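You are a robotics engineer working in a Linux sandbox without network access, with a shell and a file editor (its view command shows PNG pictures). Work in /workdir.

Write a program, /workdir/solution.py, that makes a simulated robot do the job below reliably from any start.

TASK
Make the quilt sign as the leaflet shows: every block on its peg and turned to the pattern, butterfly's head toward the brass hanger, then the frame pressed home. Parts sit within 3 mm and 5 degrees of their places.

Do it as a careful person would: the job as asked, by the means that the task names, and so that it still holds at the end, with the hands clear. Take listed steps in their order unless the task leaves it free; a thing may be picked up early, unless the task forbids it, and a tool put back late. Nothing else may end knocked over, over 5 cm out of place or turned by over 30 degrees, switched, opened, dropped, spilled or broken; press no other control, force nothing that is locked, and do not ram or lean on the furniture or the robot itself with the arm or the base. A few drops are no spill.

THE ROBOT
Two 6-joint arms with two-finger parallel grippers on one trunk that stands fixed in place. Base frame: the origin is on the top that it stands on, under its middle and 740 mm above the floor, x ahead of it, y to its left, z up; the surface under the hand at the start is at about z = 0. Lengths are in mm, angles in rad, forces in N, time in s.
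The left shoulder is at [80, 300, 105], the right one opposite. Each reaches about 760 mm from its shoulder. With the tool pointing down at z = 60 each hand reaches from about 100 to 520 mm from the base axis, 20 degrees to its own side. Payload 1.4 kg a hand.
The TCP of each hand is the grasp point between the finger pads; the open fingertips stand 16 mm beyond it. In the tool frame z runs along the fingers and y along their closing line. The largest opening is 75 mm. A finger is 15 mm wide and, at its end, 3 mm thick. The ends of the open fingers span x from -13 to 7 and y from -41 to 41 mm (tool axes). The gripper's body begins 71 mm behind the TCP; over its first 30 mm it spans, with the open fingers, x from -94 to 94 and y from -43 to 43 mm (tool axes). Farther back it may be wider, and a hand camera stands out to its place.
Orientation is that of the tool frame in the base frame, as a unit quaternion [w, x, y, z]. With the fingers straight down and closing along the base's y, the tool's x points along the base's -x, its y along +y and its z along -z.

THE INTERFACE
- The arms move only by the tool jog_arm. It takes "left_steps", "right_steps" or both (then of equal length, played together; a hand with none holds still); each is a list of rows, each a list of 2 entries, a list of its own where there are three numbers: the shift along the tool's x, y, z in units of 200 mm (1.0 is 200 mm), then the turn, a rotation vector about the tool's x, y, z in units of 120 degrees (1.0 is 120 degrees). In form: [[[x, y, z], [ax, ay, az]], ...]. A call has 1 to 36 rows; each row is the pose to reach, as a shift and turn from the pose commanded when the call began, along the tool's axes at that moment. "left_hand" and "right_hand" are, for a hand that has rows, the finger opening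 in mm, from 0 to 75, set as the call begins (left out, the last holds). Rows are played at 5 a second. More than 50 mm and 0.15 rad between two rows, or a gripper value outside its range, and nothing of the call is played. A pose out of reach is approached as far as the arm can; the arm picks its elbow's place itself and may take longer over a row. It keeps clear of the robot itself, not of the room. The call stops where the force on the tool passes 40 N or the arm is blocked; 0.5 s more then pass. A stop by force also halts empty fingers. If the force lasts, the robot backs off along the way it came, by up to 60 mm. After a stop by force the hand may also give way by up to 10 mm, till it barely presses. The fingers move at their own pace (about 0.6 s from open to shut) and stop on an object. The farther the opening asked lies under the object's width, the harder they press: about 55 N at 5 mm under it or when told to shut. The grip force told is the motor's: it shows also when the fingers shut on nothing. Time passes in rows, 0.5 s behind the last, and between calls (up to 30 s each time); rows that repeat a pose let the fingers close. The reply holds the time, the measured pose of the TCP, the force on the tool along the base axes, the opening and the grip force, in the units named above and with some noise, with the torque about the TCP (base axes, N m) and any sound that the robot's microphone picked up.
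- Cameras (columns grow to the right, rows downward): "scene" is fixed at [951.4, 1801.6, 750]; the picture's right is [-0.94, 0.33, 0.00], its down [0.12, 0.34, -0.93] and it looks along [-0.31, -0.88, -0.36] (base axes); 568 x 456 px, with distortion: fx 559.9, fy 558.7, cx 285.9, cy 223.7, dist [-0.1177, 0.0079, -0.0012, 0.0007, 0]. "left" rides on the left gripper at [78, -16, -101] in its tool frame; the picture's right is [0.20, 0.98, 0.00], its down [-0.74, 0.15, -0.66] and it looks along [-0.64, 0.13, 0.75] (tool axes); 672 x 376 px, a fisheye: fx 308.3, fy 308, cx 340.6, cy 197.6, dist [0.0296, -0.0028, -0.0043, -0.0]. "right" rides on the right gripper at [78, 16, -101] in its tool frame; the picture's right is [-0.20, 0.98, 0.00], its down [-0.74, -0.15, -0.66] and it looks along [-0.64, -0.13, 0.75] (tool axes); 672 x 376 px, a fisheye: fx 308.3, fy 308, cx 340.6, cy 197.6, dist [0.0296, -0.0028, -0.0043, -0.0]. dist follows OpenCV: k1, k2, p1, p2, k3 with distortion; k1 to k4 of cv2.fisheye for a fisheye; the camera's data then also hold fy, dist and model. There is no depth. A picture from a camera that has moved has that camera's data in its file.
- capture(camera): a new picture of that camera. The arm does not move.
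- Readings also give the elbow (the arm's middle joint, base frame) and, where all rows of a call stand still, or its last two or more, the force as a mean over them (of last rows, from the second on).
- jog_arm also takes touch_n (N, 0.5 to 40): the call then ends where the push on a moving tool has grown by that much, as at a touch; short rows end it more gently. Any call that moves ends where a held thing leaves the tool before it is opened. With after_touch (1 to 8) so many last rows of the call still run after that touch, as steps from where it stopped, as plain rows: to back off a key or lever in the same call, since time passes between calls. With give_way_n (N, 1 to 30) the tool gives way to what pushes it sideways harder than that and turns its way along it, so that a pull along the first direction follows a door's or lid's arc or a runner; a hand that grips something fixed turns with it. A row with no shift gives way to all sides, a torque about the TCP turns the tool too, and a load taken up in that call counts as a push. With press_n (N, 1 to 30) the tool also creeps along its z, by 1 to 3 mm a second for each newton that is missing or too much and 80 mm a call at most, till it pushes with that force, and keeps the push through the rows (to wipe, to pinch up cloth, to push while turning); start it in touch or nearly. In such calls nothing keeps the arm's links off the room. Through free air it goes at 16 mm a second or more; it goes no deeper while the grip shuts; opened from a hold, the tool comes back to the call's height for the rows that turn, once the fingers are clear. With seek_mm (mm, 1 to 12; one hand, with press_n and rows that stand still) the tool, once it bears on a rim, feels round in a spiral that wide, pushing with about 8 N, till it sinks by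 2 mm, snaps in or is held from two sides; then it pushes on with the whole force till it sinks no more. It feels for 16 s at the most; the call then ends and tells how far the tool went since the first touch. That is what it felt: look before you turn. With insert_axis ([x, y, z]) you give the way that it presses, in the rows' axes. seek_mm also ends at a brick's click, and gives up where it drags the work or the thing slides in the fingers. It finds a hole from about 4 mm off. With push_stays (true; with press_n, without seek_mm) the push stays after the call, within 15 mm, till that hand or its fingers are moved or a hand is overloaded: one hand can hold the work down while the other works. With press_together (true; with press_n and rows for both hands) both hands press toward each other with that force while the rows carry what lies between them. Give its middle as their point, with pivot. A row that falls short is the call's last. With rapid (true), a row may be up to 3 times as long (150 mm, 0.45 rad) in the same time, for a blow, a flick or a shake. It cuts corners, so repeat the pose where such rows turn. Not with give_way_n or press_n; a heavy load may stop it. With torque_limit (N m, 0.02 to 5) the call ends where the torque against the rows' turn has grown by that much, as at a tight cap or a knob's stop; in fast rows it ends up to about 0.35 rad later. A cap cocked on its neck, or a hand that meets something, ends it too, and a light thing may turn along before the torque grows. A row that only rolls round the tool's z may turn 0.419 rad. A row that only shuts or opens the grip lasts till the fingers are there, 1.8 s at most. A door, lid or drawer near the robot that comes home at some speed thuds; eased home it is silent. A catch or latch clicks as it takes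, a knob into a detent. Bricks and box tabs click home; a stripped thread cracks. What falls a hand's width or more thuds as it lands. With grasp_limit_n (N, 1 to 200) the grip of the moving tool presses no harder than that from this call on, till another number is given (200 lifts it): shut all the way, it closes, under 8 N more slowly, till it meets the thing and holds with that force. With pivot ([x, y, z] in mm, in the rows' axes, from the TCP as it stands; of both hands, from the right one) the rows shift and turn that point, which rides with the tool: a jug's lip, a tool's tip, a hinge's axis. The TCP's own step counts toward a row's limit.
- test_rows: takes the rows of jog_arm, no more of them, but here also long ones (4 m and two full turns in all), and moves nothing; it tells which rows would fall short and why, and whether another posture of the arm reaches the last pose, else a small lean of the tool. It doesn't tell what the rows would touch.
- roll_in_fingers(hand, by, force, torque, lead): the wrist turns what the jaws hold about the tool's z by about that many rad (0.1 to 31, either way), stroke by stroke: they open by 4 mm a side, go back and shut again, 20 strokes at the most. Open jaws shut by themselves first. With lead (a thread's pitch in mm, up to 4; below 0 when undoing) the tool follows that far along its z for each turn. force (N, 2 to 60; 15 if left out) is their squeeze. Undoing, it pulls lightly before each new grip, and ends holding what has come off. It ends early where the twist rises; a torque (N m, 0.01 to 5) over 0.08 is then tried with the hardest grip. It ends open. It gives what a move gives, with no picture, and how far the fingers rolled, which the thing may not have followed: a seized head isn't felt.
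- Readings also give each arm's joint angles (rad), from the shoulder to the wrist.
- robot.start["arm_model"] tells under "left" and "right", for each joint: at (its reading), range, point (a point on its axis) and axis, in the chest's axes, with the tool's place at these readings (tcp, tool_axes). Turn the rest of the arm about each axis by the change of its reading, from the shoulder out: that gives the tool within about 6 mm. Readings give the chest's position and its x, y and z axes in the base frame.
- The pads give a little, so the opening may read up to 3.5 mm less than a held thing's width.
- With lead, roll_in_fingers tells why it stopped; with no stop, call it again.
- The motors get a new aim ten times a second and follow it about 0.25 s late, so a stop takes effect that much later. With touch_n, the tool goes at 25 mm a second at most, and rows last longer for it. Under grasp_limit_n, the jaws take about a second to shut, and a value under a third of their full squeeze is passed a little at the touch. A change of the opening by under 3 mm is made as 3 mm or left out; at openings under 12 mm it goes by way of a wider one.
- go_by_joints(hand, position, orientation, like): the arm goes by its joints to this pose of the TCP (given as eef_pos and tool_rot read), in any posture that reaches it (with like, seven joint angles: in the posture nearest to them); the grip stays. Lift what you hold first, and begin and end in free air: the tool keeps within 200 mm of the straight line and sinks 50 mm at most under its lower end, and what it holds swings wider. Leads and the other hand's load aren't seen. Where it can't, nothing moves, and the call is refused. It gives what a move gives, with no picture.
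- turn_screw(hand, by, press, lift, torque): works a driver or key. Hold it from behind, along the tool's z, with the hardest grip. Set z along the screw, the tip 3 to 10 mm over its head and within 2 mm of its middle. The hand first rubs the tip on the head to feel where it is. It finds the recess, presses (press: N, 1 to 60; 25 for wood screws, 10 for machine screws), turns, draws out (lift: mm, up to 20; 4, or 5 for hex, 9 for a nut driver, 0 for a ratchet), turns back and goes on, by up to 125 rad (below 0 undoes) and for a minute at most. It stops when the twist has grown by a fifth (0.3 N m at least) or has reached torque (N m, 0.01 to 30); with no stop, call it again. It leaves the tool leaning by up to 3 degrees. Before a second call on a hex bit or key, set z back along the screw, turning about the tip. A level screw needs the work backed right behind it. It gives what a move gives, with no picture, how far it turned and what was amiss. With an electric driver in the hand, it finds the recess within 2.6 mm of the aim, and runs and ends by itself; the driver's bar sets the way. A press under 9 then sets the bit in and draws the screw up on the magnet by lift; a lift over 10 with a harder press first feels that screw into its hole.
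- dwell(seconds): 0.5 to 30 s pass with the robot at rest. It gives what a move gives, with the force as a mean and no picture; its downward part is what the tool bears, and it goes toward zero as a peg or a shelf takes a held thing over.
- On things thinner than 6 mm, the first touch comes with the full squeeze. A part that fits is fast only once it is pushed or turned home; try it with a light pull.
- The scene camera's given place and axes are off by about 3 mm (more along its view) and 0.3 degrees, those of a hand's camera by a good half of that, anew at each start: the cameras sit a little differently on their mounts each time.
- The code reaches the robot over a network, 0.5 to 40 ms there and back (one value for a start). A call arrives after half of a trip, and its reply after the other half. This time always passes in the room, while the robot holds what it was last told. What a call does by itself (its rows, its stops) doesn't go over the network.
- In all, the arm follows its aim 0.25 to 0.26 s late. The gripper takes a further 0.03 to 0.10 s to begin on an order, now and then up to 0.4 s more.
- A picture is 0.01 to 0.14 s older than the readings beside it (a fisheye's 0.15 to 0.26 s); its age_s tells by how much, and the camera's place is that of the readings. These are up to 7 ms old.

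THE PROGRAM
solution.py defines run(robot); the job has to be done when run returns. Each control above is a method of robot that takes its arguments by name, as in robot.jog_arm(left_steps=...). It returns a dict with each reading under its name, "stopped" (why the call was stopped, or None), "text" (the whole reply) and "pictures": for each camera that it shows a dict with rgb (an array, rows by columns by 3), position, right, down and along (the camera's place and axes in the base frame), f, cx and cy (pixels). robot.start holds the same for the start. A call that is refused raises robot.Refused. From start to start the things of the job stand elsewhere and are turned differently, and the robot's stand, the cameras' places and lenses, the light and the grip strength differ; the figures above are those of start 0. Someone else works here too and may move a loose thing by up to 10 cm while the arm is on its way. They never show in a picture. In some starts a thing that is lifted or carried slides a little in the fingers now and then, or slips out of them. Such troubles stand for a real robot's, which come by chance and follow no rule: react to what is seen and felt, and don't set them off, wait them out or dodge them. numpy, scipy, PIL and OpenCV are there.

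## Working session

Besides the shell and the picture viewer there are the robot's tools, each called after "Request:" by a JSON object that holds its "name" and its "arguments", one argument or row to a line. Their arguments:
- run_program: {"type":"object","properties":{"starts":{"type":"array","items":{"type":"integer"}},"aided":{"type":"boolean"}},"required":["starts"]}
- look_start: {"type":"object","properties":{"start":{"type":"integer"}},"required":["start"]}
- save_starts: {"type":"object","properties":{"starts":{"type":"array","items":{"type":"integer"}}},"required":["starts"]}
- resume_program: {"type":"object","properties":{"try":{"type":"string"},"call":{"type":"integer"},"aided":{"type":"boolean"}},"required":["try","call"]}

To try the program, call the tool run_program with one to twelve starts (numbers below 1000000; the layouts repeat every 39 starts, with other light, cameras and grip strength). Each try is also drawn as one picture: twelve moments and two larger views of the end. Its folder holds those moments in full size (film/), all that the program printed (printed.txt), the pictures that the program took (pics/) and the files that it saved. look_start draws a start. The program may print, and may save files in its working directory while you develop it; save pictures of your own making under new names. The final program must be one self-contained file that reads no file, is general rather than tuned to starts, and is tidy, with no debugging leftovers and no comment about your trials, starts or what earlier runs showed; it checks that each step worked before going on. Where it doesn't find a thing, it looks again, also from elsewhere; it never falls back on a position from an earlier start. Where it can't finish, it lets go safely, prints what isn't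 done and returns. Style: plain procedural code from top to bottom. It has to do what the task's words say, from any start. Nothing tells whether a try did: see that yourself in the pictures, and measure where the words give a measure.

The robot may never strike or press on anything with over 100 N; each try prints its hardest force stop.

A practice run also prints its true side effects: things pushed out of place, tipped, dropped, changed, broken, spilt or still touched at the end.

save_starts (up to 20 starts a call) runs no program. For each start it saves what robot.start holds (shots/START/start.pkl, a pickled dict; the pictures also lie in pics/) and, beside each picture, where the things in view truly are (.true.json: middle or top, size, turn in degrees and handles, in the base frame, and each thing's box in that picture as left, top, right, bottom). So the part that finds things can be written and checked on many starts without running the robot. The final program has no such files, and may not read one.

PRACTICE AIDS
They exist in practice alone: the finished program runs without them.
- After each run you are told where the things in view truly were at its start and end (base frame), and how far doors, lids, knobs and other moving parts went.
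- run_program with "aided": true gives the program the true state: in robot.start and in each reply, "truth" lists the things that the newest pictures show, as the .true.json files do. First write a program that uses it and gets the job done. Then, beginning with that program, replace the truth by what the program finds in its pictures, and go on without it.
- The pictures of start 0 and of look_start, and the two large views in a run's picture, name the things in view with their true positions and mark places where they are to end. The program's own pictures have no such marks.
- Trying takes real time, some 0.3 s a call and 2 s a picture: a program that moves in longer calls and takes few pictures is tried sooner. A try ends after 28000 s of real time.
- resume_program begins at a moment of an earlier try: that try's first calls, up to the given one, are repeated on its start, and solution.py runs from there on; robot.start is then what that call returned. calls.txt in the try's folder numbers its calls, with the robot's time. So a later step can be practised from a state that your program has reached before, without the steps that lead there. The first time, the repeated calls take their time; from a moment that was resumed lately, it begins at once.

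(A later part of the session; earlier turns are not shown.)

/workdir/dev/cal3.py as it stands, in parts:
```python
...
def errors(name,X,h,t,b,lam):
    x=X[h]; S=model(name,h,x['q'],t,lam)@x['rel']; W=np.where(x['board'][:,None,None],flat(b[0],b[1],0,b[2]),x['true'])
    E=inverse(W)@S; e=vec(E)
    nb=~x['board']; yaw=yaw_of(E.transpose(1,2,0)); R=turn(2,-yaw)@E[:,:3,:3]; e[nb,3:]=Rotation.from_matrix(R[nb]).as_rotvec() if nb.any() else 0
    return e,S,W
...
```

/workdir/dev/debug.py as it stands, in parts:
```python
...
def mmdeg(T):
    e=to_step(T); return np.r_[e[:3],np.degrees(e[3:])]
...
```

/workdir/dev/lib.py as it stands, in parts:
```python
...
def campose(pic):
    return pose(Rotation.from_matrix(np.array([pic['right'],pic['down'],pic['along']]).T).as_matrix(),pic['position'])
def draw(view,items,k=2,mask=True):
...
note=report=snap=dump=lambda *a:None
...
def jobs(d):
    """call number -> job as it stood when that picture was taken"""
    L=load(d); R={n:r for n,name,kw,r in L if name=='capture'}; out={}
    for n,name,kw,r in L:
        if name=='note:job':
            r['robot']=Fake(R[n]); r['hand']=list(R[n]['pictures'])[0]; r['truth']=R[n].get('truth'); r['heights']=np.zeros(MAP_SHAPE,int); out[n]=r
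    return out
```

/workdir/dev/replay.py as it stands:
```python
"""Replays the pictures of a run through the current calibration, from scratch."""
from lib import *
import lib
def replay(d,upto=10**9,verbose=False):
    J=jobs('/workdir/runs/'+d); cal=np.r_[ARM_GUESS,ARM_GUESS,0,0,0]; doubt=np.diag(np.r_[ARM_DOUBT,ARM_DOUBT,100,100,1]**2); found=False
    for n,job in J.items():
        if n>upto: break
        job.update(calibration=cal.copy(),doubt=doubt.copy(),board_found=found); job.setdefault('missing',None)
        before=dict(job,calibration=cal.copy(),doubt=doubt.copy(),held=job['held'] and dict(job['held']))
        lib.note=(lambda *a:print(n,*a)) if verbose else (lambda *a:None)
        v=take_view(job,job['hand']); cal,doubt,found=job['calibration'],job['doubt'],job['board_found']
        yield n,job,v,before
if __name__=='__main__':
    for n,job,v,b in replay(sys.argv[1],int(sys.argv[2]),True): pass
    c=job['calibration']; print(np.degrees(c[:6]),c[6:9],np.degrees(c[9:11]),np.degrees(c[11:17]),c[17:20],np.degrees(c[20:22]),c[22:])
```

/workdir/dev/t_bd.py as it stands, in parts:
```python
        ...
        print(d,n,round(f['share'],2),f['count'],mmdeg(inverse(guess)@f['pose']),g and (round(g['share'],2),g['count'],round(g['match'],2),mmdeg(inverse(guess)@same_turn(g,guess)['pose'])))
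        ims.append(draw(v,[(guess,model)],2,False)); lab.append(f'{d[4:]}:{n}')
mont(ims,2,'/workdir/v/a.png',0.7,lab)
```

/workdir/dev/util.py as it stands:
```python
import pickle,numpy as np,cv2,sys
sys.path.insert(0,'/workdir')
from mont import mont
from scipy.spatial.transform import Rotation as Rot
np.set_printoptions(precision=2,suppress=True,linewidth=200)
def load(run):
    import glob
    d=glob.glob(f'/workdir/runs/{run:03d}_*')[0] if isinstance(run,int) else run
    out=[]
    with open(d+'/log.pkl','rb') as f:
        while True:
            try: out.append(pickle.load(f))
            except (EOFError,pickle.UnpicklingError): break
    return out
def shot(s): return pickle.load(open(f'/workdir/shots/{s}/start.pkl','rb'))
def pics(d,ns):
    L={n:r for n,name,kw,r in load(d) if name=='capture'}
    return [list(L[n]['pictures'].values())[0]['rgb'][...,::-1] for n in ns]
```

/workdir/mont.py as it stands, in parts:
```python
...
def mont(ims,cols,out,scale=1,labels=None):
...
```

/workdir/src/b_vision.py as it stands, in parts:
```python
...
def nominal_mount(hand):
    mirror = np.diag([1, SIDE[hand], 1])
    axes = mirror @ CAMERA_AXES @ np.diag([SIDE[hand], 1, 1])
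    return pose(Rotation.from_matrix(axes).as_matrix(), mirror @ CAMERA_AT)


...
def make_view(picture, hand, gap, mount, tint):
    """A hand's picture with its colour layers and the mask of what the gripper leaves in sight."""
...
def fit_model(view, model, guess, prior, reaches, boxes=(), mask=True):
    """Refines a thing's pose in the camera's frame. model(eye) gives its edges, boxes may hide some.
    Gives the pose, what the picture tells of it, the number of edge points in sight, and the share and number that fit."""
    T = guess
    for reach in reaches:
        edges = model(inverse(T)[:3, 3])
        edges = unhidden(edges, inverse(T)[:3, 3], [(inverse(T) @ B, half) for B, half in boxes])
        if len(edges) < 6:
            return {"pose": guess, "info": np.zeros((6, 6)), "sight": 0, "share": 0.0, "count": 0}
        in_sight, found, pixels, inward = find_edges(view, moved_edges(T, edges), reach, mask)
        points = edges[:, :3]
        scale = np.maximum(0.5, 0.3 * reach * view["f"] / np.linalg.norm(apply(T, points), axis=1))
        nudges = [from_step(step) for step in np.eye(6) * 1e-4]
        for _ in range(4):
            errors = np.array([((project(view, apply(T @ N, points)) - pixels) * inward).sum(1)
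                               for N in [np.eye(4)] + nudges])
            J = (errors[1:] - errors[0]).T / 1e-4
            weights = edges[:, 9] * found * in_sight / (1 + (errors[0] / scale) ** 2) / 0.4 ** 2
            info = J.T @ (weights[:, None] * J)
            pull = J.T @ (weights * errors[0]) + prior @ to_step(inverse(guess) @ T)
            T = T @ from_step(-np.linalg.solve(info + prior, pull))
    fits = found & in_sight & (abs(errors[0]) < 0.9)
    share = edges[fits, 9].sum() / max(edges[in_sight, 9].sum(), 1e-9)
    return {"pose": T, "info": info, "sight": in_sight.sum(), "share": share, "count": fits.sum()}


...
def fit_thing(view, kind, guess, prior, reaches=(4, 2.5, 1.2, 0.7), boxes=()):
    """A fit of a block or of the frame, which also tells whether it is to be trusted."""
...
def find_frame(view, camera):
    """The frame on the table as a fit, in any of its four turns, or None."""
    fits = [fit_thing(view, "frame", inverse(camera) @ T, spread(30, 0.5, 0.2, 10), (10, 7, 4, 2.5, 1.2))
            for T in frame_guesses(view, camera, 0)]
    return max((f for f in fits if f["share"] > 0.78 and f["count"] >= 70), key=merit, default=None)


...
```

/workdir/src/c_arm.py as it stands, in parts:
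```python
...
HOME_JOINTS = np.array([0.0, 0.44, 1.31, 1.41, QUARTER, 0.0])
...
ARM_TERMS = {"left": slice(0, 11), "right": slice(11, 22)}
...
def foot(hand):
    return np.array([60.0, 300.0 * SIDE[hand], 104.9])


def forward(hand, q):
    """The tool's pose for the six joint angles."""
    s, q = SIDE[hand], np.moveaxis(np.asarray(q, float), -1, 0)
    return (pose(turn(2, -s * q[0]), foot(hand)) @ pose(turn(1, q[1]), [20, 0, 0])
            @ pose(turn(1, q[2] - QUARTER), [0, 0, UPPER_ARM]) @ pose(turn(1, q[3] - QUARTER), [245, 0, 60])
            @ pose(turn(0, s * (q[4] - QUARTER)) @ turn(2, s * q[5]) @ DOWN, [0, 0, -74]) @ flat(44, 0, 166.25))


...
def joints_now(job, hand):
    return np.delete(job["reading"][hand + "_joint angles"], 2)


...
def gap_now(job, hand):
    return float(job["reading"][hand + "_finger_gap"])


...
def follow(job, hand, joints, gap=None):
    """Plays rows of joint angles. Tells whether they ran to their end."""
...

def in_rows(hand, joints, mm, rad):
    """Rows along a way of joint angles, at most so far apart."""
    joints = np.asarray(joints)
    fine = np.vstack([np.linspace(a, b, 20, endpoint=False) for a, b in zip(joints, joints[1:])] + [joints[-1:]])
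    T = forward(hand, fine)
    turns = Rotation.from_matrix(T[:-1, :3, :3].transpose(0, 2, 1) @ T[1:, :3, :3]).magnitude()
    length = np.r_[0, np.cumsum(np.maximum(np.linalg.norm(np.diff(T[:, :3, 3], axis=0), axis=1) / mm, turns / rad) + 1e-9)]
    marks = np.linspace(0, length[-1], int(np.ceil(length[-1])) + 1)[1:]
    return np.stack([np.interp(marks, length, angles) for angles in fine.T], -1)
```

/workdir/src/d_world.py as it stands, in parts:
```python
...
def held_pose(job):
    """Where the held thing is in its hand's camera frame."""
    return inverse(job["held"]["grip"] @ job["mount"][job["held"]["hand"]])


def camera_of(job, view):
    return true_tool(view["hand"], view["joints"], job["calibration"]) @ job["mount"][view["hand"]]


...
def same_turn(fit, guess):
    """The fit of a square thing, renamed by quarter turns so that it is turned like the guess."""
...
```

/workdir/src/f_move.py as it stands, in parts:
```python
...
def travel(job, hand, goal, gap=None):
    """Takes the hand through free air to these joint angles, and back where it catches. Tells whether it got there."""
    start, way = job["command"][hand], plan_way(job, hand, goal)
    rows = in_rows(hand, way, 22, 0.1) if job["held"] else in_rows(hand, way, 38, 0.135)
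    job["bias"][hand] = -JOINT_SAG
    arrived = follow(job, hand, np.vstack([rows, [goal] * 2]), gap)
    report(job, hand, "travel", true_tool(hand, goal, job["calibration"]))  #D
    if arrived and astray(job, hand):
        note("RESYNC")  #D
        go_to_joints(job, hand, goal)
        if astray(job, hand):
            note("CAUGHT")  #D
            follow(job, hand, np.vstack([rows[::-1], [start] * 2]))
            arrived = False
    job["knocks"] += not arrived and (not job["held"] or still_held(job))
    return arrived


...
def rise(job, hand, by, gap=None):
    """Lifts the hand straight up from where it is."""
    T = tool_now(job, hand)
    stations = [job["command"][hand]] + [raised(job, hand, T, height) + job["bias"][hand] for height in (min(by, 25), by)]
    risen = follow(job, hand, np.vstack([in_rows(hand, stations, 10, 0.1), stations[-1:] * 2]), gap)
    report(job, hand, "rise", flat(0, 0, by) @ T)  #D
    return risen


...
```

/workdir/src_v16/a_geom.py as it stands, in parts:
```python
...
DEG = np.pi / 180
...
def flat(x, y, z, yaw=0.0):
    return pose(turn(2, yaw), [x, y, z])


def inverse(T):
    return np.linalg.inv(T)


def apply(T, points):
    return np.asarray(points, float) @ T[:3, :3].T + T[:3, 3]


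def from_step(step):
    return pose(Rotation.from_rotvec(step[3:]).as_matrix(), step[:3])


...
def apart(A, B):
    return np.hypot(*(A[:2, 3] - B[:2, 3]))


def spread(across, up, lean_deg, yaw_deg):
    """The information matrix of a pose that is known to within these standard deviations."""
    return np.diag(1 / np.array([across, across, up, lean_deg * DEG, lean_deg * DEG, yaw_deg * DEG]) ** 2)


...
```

```bash
cd /workdir/dev; cat > t_fr3.py <<'E'
from replay import *
ims=[];lab=[]
for a in sys.argv[1:]:
    d,ns=a.split(':'); lo,hi=map(int,ns.split('-'))
    for n,job,v,b in replay(d,hi):
        if n<lo: continue
        cam=camera_of(job,v); tr=[t for t in job['truth'] if 'frame' in t['name']]
        if job['held']:
            if job['held']['kind']!='frame': continue
            guess=held_pose(b); f=fit_thing(v,'frame',guess,spread(3,3,4,4)); g=None
        else:
            if not tr: continue
            W=flat(*tr[0]['centre'][:2],0,tr[0]['yaw']*DEG); guess=inverse(cam)@W
            if np.linalg.norm(guess[:3,3])>330: continue
            f=fit_thing(v,'frame',guess,spread(8,1,0.5,4),(8,5,2.5,1.2,0.7)); g=fit_thing(v,'frame',guess,spread(8,3,1.5,4),(8,5,2.5,1.2,0.7))
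        ff=find_frame(v,cam)
        print(d[4:],n,job['hand'][0],bool(job['held']),'q2',v['joints'][2].round(2),*[x and f"| {x['share']:.2f} {x['count']} {mmdeg(inverse(guess)@same_turn(x,guess)['pose']).round(1)}" for x in (f,g,ff)])
        if max(f['share'],g['share'] if g else 0)<0.72: ims.append(draw(v,[((g or f)['pose'],frame_edges)],2)); lab.append(f'{d[4:]}:{n}')
if ims: mont(ims[:6],2,'/workdir/v/a.png',0.72,lab[:6])
E
python3 t_fr3.py 016_start16:243-340 016_start14:230-300 | cut -c1-220
```

```text
start16 247 r False q2 0.77 | 0.85 105 [ 2.7  3.   2.8  0.7 -0.1 -1.2] | 0.86 106 [ 2.7  3.   2.8  0.8 -0.  -1.2] | 0.85 105 [ 2.7  3.   2.8  0.7 -0.  -1.2]
start16 249 r False q2 0.51 | 0.21 34 [ 1.4  6.2 -1.4 -1.1 -0.1 -0.3] | 0.26 41 [  1.7  16.8 -11.2   1.4   0.1  -0.1] None
start16 251 r False q2 1.18 | 0.07 11 [-1.5 -2.3  2.2 -0.3  0.4 -2.9] | 0.07 12 [-1.2 -8.7  2.7 -2.7  2.9 -1. ] None
start16 253 r False q2 1.04 | 0.84 135 [ 0.1  0.7 -0.7  0.5  0.3 -0.7] | 0.84 136 [ 0.1  0.7 -0.8  0.5  0.3 -0.7] | 0.84 136 [ 0.   0.6 -0.6  0.4  0.3 -0.7]
start16 255 r False q2 0.89 | 0.72 120 [-0.9  0.1 -0.4  0.2  0.6 -0.2] | 0.71 119 [-0.9  0.  -0.4  0.2  0.6 -0.2] None
start16 258 r False q2 1.12 | 0.57 93 [-1.3  1.3 -0.6  0.3  0.2 -0.1] | 0.61 99 [-1.2  1.4 -0.6  0.3  0.2 -0.2] None
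start16 261 r False q2 0.86 | 0.74 120 [-1.6  0.3 -1.7  0.2  0.5 -0.3] | 0.74 121 [-1.5  0.4 -1.8  0.2  0.4 -0.3] None
start16 263 r False q2 0.59 | 0.39 62 [ 3.3  3.2  5.4  3.3 -0.1 -0.6] | 0.34 53 [ 1.   4.8  9.8  6.8  1.7 -0.2] None
start16 265 r False q2 1.21 | 0.08 13 [-4.1 -4.2  1.4 -0.9 -1.1 -1.9] | 0.08 12 [-3.4 -4.4  1.6 -1.2 -2.2 -3. ] None
start16 268 l False q2 0.84 | 0.86 136 [ 1.5 -2.5 -0.8 -0.2  0.1 -0.9] | 0.86 136 [ 1.5 -2.5 -0.8 -0.2  0.1 -0.9] | 0.87 138 [ 1.5 -2.4 -0.8 -0.2  0.1 -1. ]
start16 274 r False q2 0.79 | 0.42 53 [-3.1 20.3  7.   2.9 -0.4 -0.6] | 0.29 35 [-2.2 -1.1 12.1  3.2  5.4 -0.4] None
start16 277 r False q2 0.5 | 0.42 59 [-0.1  1.8  5.2 -1.6 -0.1 -0.8] | 0.39 55 [-2.  -0.7  7.5 -2.3  0.4 -0.3] None
start16 281 r False q2 0.59 | 0.87 144 [ 0.7 -1.5 -1.5  0.3  0.3 -0.7] | 0.87 144 [ 0.8 -1.5 -1.6  0.3  0.3 -0.7] | 0.87 144 [ 0.7 -1.6 -1.4  0.2  0.3 -0.7]
start16 283 r False q2 0.58 | 0.81 124 [-0.4 -0.4  0.5  0.4  0.5 -0.6] | 0.81 125 [-0.4 -0.4  0.4  0.4  0.5 -0.5] | 0.81 124 [-0.4 -0.5  0.5  0.3  0.4 -0.6]
start16 289 r False q2 0.77 | 0.61 88 [ 0.1  1.   0.   0.5  0.3 -0.4] | 0.61 88 [ 0.1  1.1  0.   0.5  0.3 -0.4] None
start16 292 r False q2 0.55 | 0.77 128 [ 1.3  2.4  4.5  0.9  0.5 -0.6] | 0.77 128 [ 1.3  2.3  4.5  0.9  0.5 -0.6] None
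start16 294 r False q2 1.16 | 0.06 10 [-1.4 -2.7 -0.1 -0.6  0.5 -2.9] | 0.08 13 [-1.8 -3.5 -0.6 -1.2 -0.4 -2.7] None
start16 296 r False q2 1.04 | 0.84 114 [-1.2  0.9 -1.7  0.3  0.3 -0.6] | 0.83 113 [-1.1  1.  -1.9  0.4  0.3 -0.6] | 0.85 115 [-1.5  0.7 -1.5  0.2  0.3 -0.8]
start16 299 r False q2 0.65 | 0.91 95 [-2.2 -1.3 -2.   0.3 -0.4 -0.6] | 0.90 94 [-2.5 -1.1 -2.3  0.5 -0.5 -0.7] | 0.87 90 [-1.7 -1.8 -1.4  0.  -0.3 -0.5]
start16 303 r False q2 0.49 | 0.85 80 [-0.5 -2.5  0.1  0.5 -0.5 -0.7] | 0.90 85 [-0.9 -2.4 -0.3  0.9 -0.8 -1. ] | 0.84 79 [-0.1 -2.6  0.5  0.2 -0.1 -0.4]
start16 306 r False q2 1.22 | 0.91 144 [ 2.4  2.7  1.3  0.8 -0.4 -0.7] | 0.91 144 [ 2.4  2.7  1.3  0.8 -0.4 -0.7] | 0.90 143 [ 2.4  2.6  1.3  0.8 -0.4 -0.7]
start16 309 r False q2 1.22 | 0.91 142 [ 2.9 -0.4 -1.3  0.4 -0.3 -0.8] | 0.91 142 [ 2.9 -0.4 -1.3  0.4 -0.3 -0.8] | 0.90 141 [ 2.9 -0.4 -1.2  0.4 -0.3 -0.7]
start16 313 r False q2 0.56 | 0.95 107 [-2.  -4.5 -4.  -0.7 -0.4 -0.5] | 0.94 106 [-1.9 -4.4 -4.2 -0.6 -0.5 -0.5] | 0.94 106 [-2.1 -4.5 -3.7 -0.7 -0.1 -0.6]
start16 316 r False q2 0.55 | 0.82 106 [-0.9  1.9  4.5  0.7 -0.1 -0.4] | 0.82 106 [-0.9  1.9  4.5  0.7 -0.1 -0.4] | 0.81 104 [-0.9  1.9  4.4  0.7 -0.1 -0.4]
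start16 320 r False q2 0.48 | 0.61 77 [-3.5 -6.4  4.4 -0.6  3.9 -3. ] | 0.63 80 [-4.  -6.2  4.8 -0.7  4.1 -3.1] | 0.93 114 [ 0.7 -5.6  6.4  0.  -0.2 -0.9]
start16 325 l False q2 0.62 | 0.85 134 [ 0.5 -5.4 -0.6 -0.1  0.2 -1.2] | 0.85 134 [ 0.5 -5.4 -0.6 -0.1  0.2 -1.2] | 0.84 132 [ 0.6 -5.4 -0.6 -0.1  0.2 -1.2]
start16 328 l False q2 0.93 | 0.70 111 [ 1.4 -3.7 -1.   0.3  0.3 -1.1] | 0.70 111 [ 1.4 -3.7 -1.   0.3  0.3 -1.1] None
start16 331 l True q2 0.7 | 0.60 81 [-0.  -0.8  0.9 -0.7 -0.3 -0.6] None None
start16 335 l False q2 0.57 | 0.86 148 [-0.5 -3.3 -1.4 -0.   0.4 -0.6] | 0.86 148 [-0.5 -3.3 -1.4 -0.   0.4 -0.6] | 0.85 146 [-0.6 -3.4 -1.3 -0.1  0.4 -0.6]
start16 339 r False q2 0.53 | 0.00 0 [ 0.  0.  0. -0. -0.  0.] | 0.00 0 [ 0.  0.  0. -0. -0.  0.] None
start14 242 r False q2 0.46 | 0.09 15 [ 2.9 -0.6  0.1 -0.2 -0.7  0.5] | 0.11 20 [15.8 -5.1 -9.2 -8.2 -4.6  0.7] None
start14 244 r False q2 0.84 | 0.17 24 [-30.    3.4   9.8  -1.2  -1.7   0.5] | 0.24 34 [-51.1   0.9  11.4   2.6  -2.7   0.1] None
start14 246 r False q2 0.5 | 0.84 121 [-1.4  1.1 -5.2 -0.2  0.4  0.6] | 0.78 112 [-0.7  0.7 -5.7 -0.3  0.3  0.6] None
start14 249 r False q2 0.84 | 0.59 102 [ 1.7  0.7 -0.7  0.2  0.1  0.3] | 0.59 102 [ 1.7  0.7 -0.7  0.2  0.1  0.3] None
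start14 252 r False q2 0.51 | 0.72 130 [ 1.7  1.1  0.5  0.1 -0.   0.2] | 0.72 130 [ 1.7  1.1  0.5  0.1 -0.   0.2] None
start14 254 r False q2 0.46 | 0.24 41 [4.9 1.4 1.2 0.1 1.2 0.2] | 0.21 36 [ 0.8  1.7 -0.1  0.6  3.3  0.1] None
start14 257 r False q2 0.83 | 0.62 107 [2.5 1.2 0.5 0.  0.1 0.2] | 0.62 107 [2.5 1.2 0.5 0.  0.1 0.2] None
start14 260 r True q2 0.48 | 0.63 95 [ 1.7  0.1  1.  -0.1 -0.4 -0.2] None None
start14 262 r True q2 1.69 | 0.56 85 [ 0.8  0.4  1.  -0.3 -0.9  0.4] None None
start14 269 r False q2 1.61 | 0.82 129 [ 2.5  0.4  0.   0.1 -0.3  0.1] | 0.79 125 [ 2.6  0.4 -0.   0.1 -0.3  0.1] | 0.82 129 [ 2.8  0.3 -0.1  0.  -0.3  0.1]
start14 271 r False q2 1.16 | 0.86 98 [ 0.3  1.2 -1.2  0.1  0.4 -0.4] | 0.87 99 [ 0.3  1.2 -1.2  0.1  0.4 -0.4] | 0.84 96 [ 0.3  1.  -1.4  0.1  0.2 -0.3]
start14 274 r False q2 1.37 | 0.88 87 [ 0.2  0.1 -1.4  0.3  0.2 -0.2] | 0.87 86 [ 0.2  0.1 -1.4  0.3  0.2 -0.2] | 0.87 86 [ 0.2  0.1 -1.4  0.3  0.2 -0.2]
start14 277 r True q2 1.23 | 0.35 30 [ 1.3 -0.8 -1.7  0.2 -1.9 -0.1] None None
start14 282 r True q2 1.73 | 0.88 76 [ 0.2  0.2  1.   0.5  0.1 -0.2] None None
start14 285 r True q2 1.84 | 0.83 72 [-0.1 -0.3 -0.6 -0.4 -0.3  0.1] None None
start14 288 r False q2 1.62 | 0.92 107 [ 0.2  1.6 12.3 -0.1 -0.1  0. ] | 0.96 111 [ 0.1  1.9 12.6 -0.1  0.  -0. ] None
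start14 290 r False q2 1.5 | 0.45 59 [-0.7  3.3  1.3 -0.6  4.  -0. ] | 0.40 51 [-4.7  1.9  7.8 -0.2  6.7  0.5] None
start14 292 l False q2 1.52 | 0.41 57 [ 1.4 -3.8  1.8 -0.3 -4.7 -0.3] | 0.34 48 [ 7.7 -0.4 10.9 -0.8 -7.9  0.5] | 0.81 115 [-1.3  0.7 10.6 -0.   0.2 -0.3]
```

View /workdir/v/a.png

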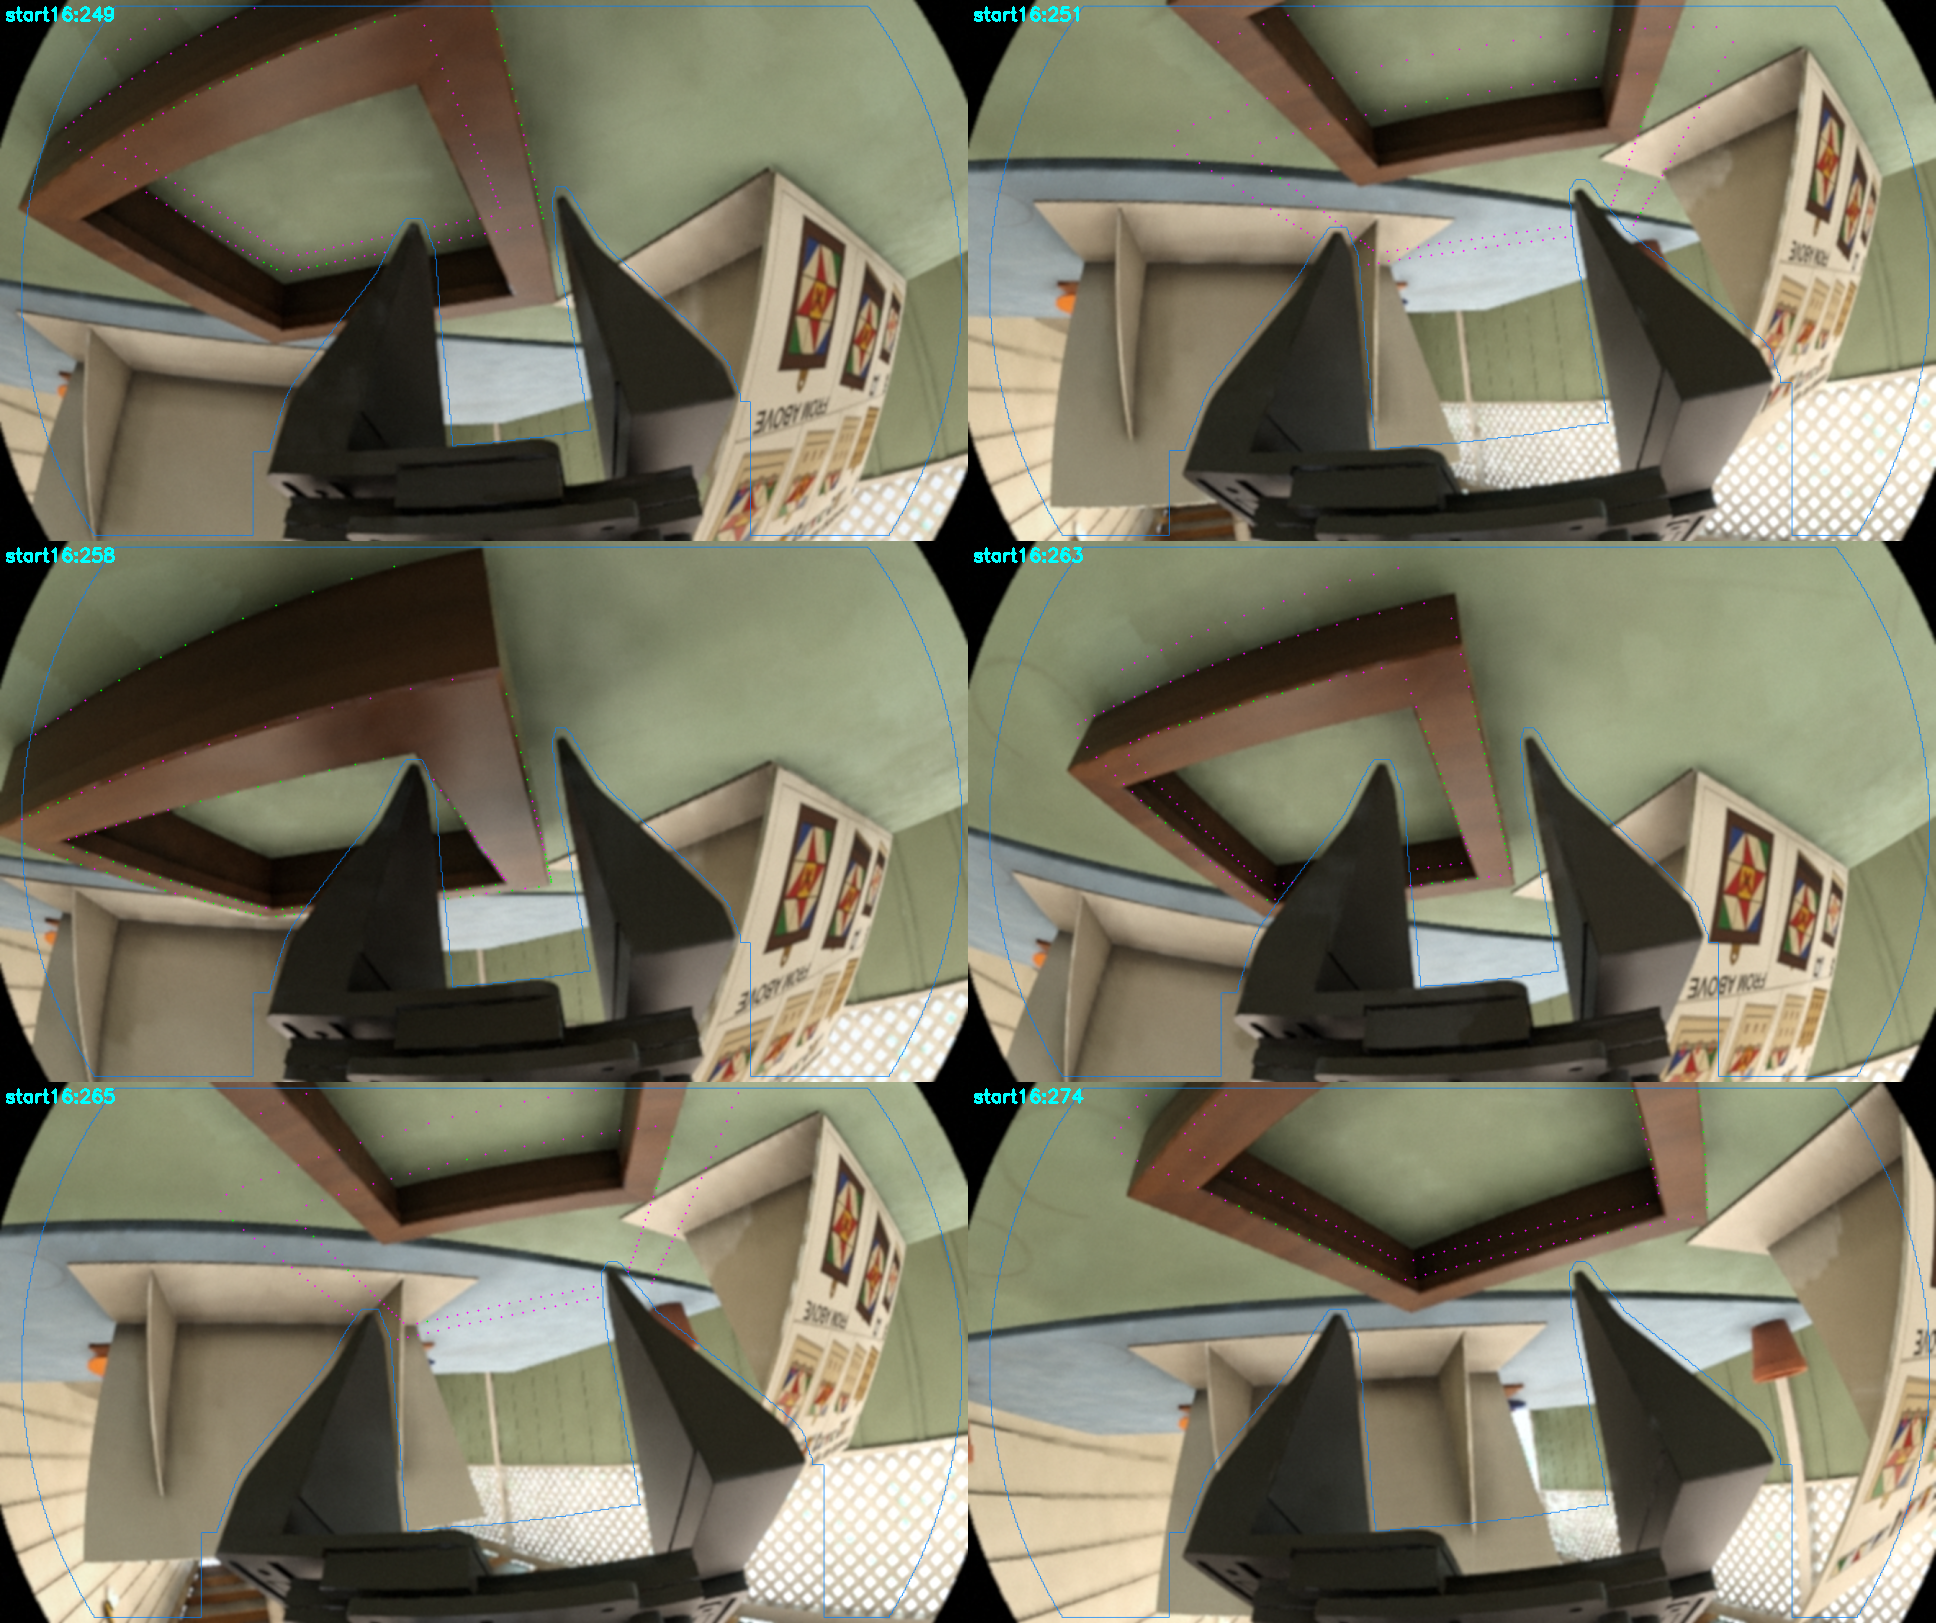

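```bash
cd /workdir/dev; cat > q8.py <<'E'
from lib import *
D=pickle.load(open('/tmp/sag.pkl','rb'))
for d in ('016_start16','016_start14'):
    L=[(n,name,kw,r) for n,name,kw,r in load('/workdir/runs/'+d) if not name.startswith('note')]
    R={r['n']:r for r in D[d]}
    for (n0,a,kw0,r0),(n,b,kw,r) in zip(L,L[1:]):
        if b=='capture' and a=='jog_arm':
            h=kw['camera']; dd=np.array(r[h+'_eef_pos'])-r0[h+'_eef_pos']
            if n in (247,249,251,253,263,265,274,277,242,244,254) or abs(dd).max()>1.0:
                Q=R[n0]['Q'] if n0 in R else np.zeros((6,6))
                print(d,n,'dt',round(r['clock']-r0['clock'],2),dd.round(1),r['pictures'][h].get('age_s'),'q2 rows',Q[-7:,2].round(2), 'meas',r[h+'_joint angles'][3])
E
python3 q8.py | cut -c1-200
```

```text
Traceback (most recent call last):
  File "/workdir/dev/q8.py", line 8, in <module>
    h=kw['camera']; dd=np.array(r[h+'_eef_pos'])-r0[h+'_eef_pos']
                                ~^^^^^^^^^^^^^^
KeyError: 'left_eef_pos'
```

```bash
cd /workdir/dev; cat > q8.py <<'E'
from lib import *
D=pickle.load(open('/tmp/sag.pkl','rb'))
for d in ('016_start16','016_start14'):
    L=[(n,name,kw,r) for n,name,kw,r in load('/workdir/runs/'+d) if not name.startswith('note')]
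    R={r['n']:r for r in D[d]}
    for (n0,a,kw0,r0),(n,b,kw,r) in zip(L,L[1:]):
        if b=='capture' and a=='jog_arm':
            h=kw['camera']; p=r['pictures'][h]
            if n==251: print(r.keys(),p.keys(),r['text'])
            p0=r0['pictures'].get(h) if r0.get('pictures') else None
            T=forward(h,np.delete(r0[h+'_joint angles'],2))@nominal_mount(h)
            dd=np.array(p['position'])-T[:3,3]; e=mmdeg(inverse(T)@campose(p))
            if n in (247,249,251,253,263,265,274,277,242,244,254,100,102):
                Q=R[n0]['Q'] if n0 in R else np.zeros((6,6))
                print(d,n,e.round(1),p.get('age_s'),'q2 rows',Q[-7:,2].round(2), 'meas',r0[h+'_joint angles'][3])
E
python3 q8.py | cut -c1-400
```

```text
016_start16 100 [-0.1  0.3 -0.9  0.1  0.1 -0. ] 0.192 q2 rows [1.68 1.68 1.67 1.66 1.66 1.66 1.66] meas 1.663
016_start16 242 [ 0.5  0.1  0.4 -0.  -0.1 -0. ] 0.187 q2 rows [1.66 1.68 1.7  1.71 1.73 1.73 1.73] meas 1.716
016_start16 247 [ 1.4 -0.2 -0.5 -0.1  0.1  0. ] 0.182 q2 rows [1.03 0.97 0.91 0.85 0.8  0.8  0.8 ] meas 0.77
016_start16 249 [ 0.6 -1.3  0.   0.   0.  -0. ] 0.175 q2 rows [0.7 0.6 0.5 0.5 0.5] meas 0.506
dict_keys(['stopped', 'text', 'taken', 'truth', 'pictures']) dict_keys(['position', 'right', 'down', 'along', 'f', 'cx', 'cy', 'fy', 'dist', 'model', 'age_s', 'rgb']) taken
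016_start16 251 [ 0.5  0.1 -0.2 -0.2 -0.  -0.1] 0.187 q2 rows [0.76 0.99 1.19 1.19 1.19] meas 1.175
016_start16 253 [ 0.5 -0.7 -0.7  0.   0.1  0. ] 0.183 q2 rows [1.13 1.1  1.07 1.05 1.03 1.03 1.03] meas 1.04
016_start16 263 [ 1.  -1.8 -0.2  0.2  0.  -0.1] 0.187 q2 rows [0.69 0.54 0.54 0.54] meas 0.586
016_start16 265 [ 0.7 -0.7 -0.4  0.  -0.   0. ] 0.165 q2 rows [0.78 1.01 1.23 1.23 1.23] meas 1.206
016_start16 274 [ 0.8 -0.4 -0.3 -0.1  0.   0. ] 0.186 q2 rows [1.41 1.39 1.36 1.15 0.8  0.8  0.8 ] meas 0.789
016_start14 242 [ 0.3  0.4  1.6 -0.1  0.1 -0. ] 0.197 q2 rows [0.85 0.76 0.67 0.58 0.48 0.48 0.48] meas 0.459
016_start14 244 [ 0.1 -0.4  1.2  0.1  0.  -0.1] 0.217 q2 rows [0.59 0.68 0.78 0.78 0.78] meas 0.836
016_start14 249 [ 0.2  1.2  1.3 -0.1  0.  -0. ] 0.219 q2 rows [0.84 0.82 0.82 0.83 0.83 0.83 0.83] meas 0.838
016_start14 254 [ 0.1  0.7  1.  -0.   0.  -0.1] 0.214 q2 rows [0.47 0.47 0.47] meas 0.463
016_start14 274 [ 1.  -0.8 -0.  -0.1  0.1  0. ] 0.192 q2 rows [1.38 1.36 1.36 1.37 1.37 1.37 1.37] meas 1.372
016_start14 277 [ 0.6 -0.4  0.  -0.1  0.  -0.1] 0.204 q2 rows [1.31 1.29 1.26 1.23 1.2  1.2  1.2 ] meas 1.225
```

```bash
cd /workdir && python3 - <<'E'
p='src/b_vision.py'; s=open(p).read()
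s=s.replace('''    fits = found & in_sight & (abs(errors[0]) < 0.9)
''','''    fits = found & in_sight & (abs(errors[0]) < np.maximum(0.9, 0.5 * pixels_per_mm))
''')
s=s.replace('''        scale = np.maximum(0.5, 0.3 * reach * view["f"] / np.linalg.norm(apply(T, points), axis=1))
''','''        pixels_per_mm = view["f"] / np.linalg.norm(apply(T, points), axis=1)
        scale = np.maximum(0.5, 0.3 * reach * pixels_per_mm)
''')
open(p,'w').write(s)
p='src/c_arm.py'; s=open(p).read()
s=s.replace('''    """Rows along a way of joint angles, at most so far apart."""''','''    """Rows along a way of joint angles, at most so far apart, and closer where the elbow has to swing."""''')
s=s.replace('''    length = np.r_[0, np.cumsum(np.maximum(np.linalg.norm(np.diff(T[:, :3, 3], axis=0), axis=1) / mm, turns / rad) + 1e-9)]
''','''    shifts = np.linalg.norm(np.diff(T[:, :3, 3], axis=0), axis=1)
    length = np.r_[0, np.cumsum(np.max([shifts / mm, turns / rad, abs(np.diff(fine[:, 2])) / rad], 0) + 1e-9)]
''')
s=s.replace('''def in_rows(hand''','''def come_to_rest(job, hand):
    """Waits until the arm has stopped swinging, so that a picture agrees with the readings."""
    for _ in range(5):
        before = joints_now(job, hand)
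        job["reading"] = job["robot"].dwell(seconds=0.5)
        if abs(joints_now(job, hand) - before).max() < 0.005:
            return
        note("SWING", abs(joints_now(job, hand) - before).max())  #D


def in_rows(hand''')
open(p,'w').write(s)
p='src/f_move.py'; s=open(p).read()
s=s.replace('''    arrived = follow(job, hand, np.vstack([rows, [goal] * 2]), gap)
''','''    arrived = follow(job, hand, np.vstack([rows, [goal]]), gap)
    come_to_rest(job, hand)
''')
s=s.replace('''    risen = follow(job, hand, np.vstack([in_rows(hand, stations, 10, 0.1), stations[-1:] * 2]), gap)
''','''    risen = follow(job, hand, np.vstack([in_rows(hand, stations, 10, 0.1), stations[-1:]]), gap)
    come_to_rest(job, hand)
''')
open(p,'w').write(s)
E
cd dev; cat > t_fr4.py <<'E'
from lib import *
ims=[];lab=[]
for a in sys.argv[1:]:
    d,ns=a.split(':'); J=jobs('/workdir/runs/'+d)
    for n in map(int,ns.split(',')):
        job=J[n]; h=job['hand']; v=make_view(job['robot'].r['pictures'][h],h,gap_now(job,h),job['mount'][h],job['tint'][h])
        if job['held']: guess=held_pose(job)
        else:
            t=[t for t in job['truth'] if 'frame' in t['name']][0]; cam=campose(job['robot'].r['pictures'][h]); tt=[t for t in job['loose'] if t['kind']=='frame'][0]
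            terms=job['calibration'][ARM_TERMS[h]]; home=(forward(h,HOME_JOINTS)-forward(h,HOME_JOINTS+terms[:6]))[:3,3]
            cam=flat(*foot(h))@from_step(np.r_[terms[6:9]+home,terms[9:11],0])@flat(*-foot(h))@forward(h,joints_now(job,h)+terms[:6])@job['mount'][h]
            guess=inverse(cam)@tt['pose']
        f=fit_thing(v,'frame',guess,spread(8,3,2,4),(8,5,2.5,1.2,0.7)); print(d,n,round(f['share'],2),f['count'],f['sight'],mmdeg(inverse(guess)@f['pose']))
        ims.append(draw(v,[(f['pose'],frame_edges)],2)); lab.append(f'{d[4:]}:{n}')
mont(ims,2,'/workdir/v/a.png',0.72,lab)
E
python3 t_fr4.py 016_start16:258,331 016_start14:249,262,277,260
```

```text
016_start16 258 0.61 100 162 [-0.31  0.67  1.43  0.16 -0.51  0.14]
016_start16 331 0.58 85 149 [ 4.3  -2.05  0.16 -0.82 -0.04 -0.94]
016_start14 249 0.59 102 166 [-0.13 -0.56  2.09  0.15 -0.17 -0.29]
016_start14 262 0.56 85 144 [ 0.81  0.31  0.98 -0.35 -0.88  0.41]
016_start14 277 0.9 78 87 [-0.1  -1.13 -5.78 -0.17  0.32 -0.03]
016_start14 260 0.65 97 145 [ 1.66  0.05  0.99 -0.06 -0.44 -0.24]
```

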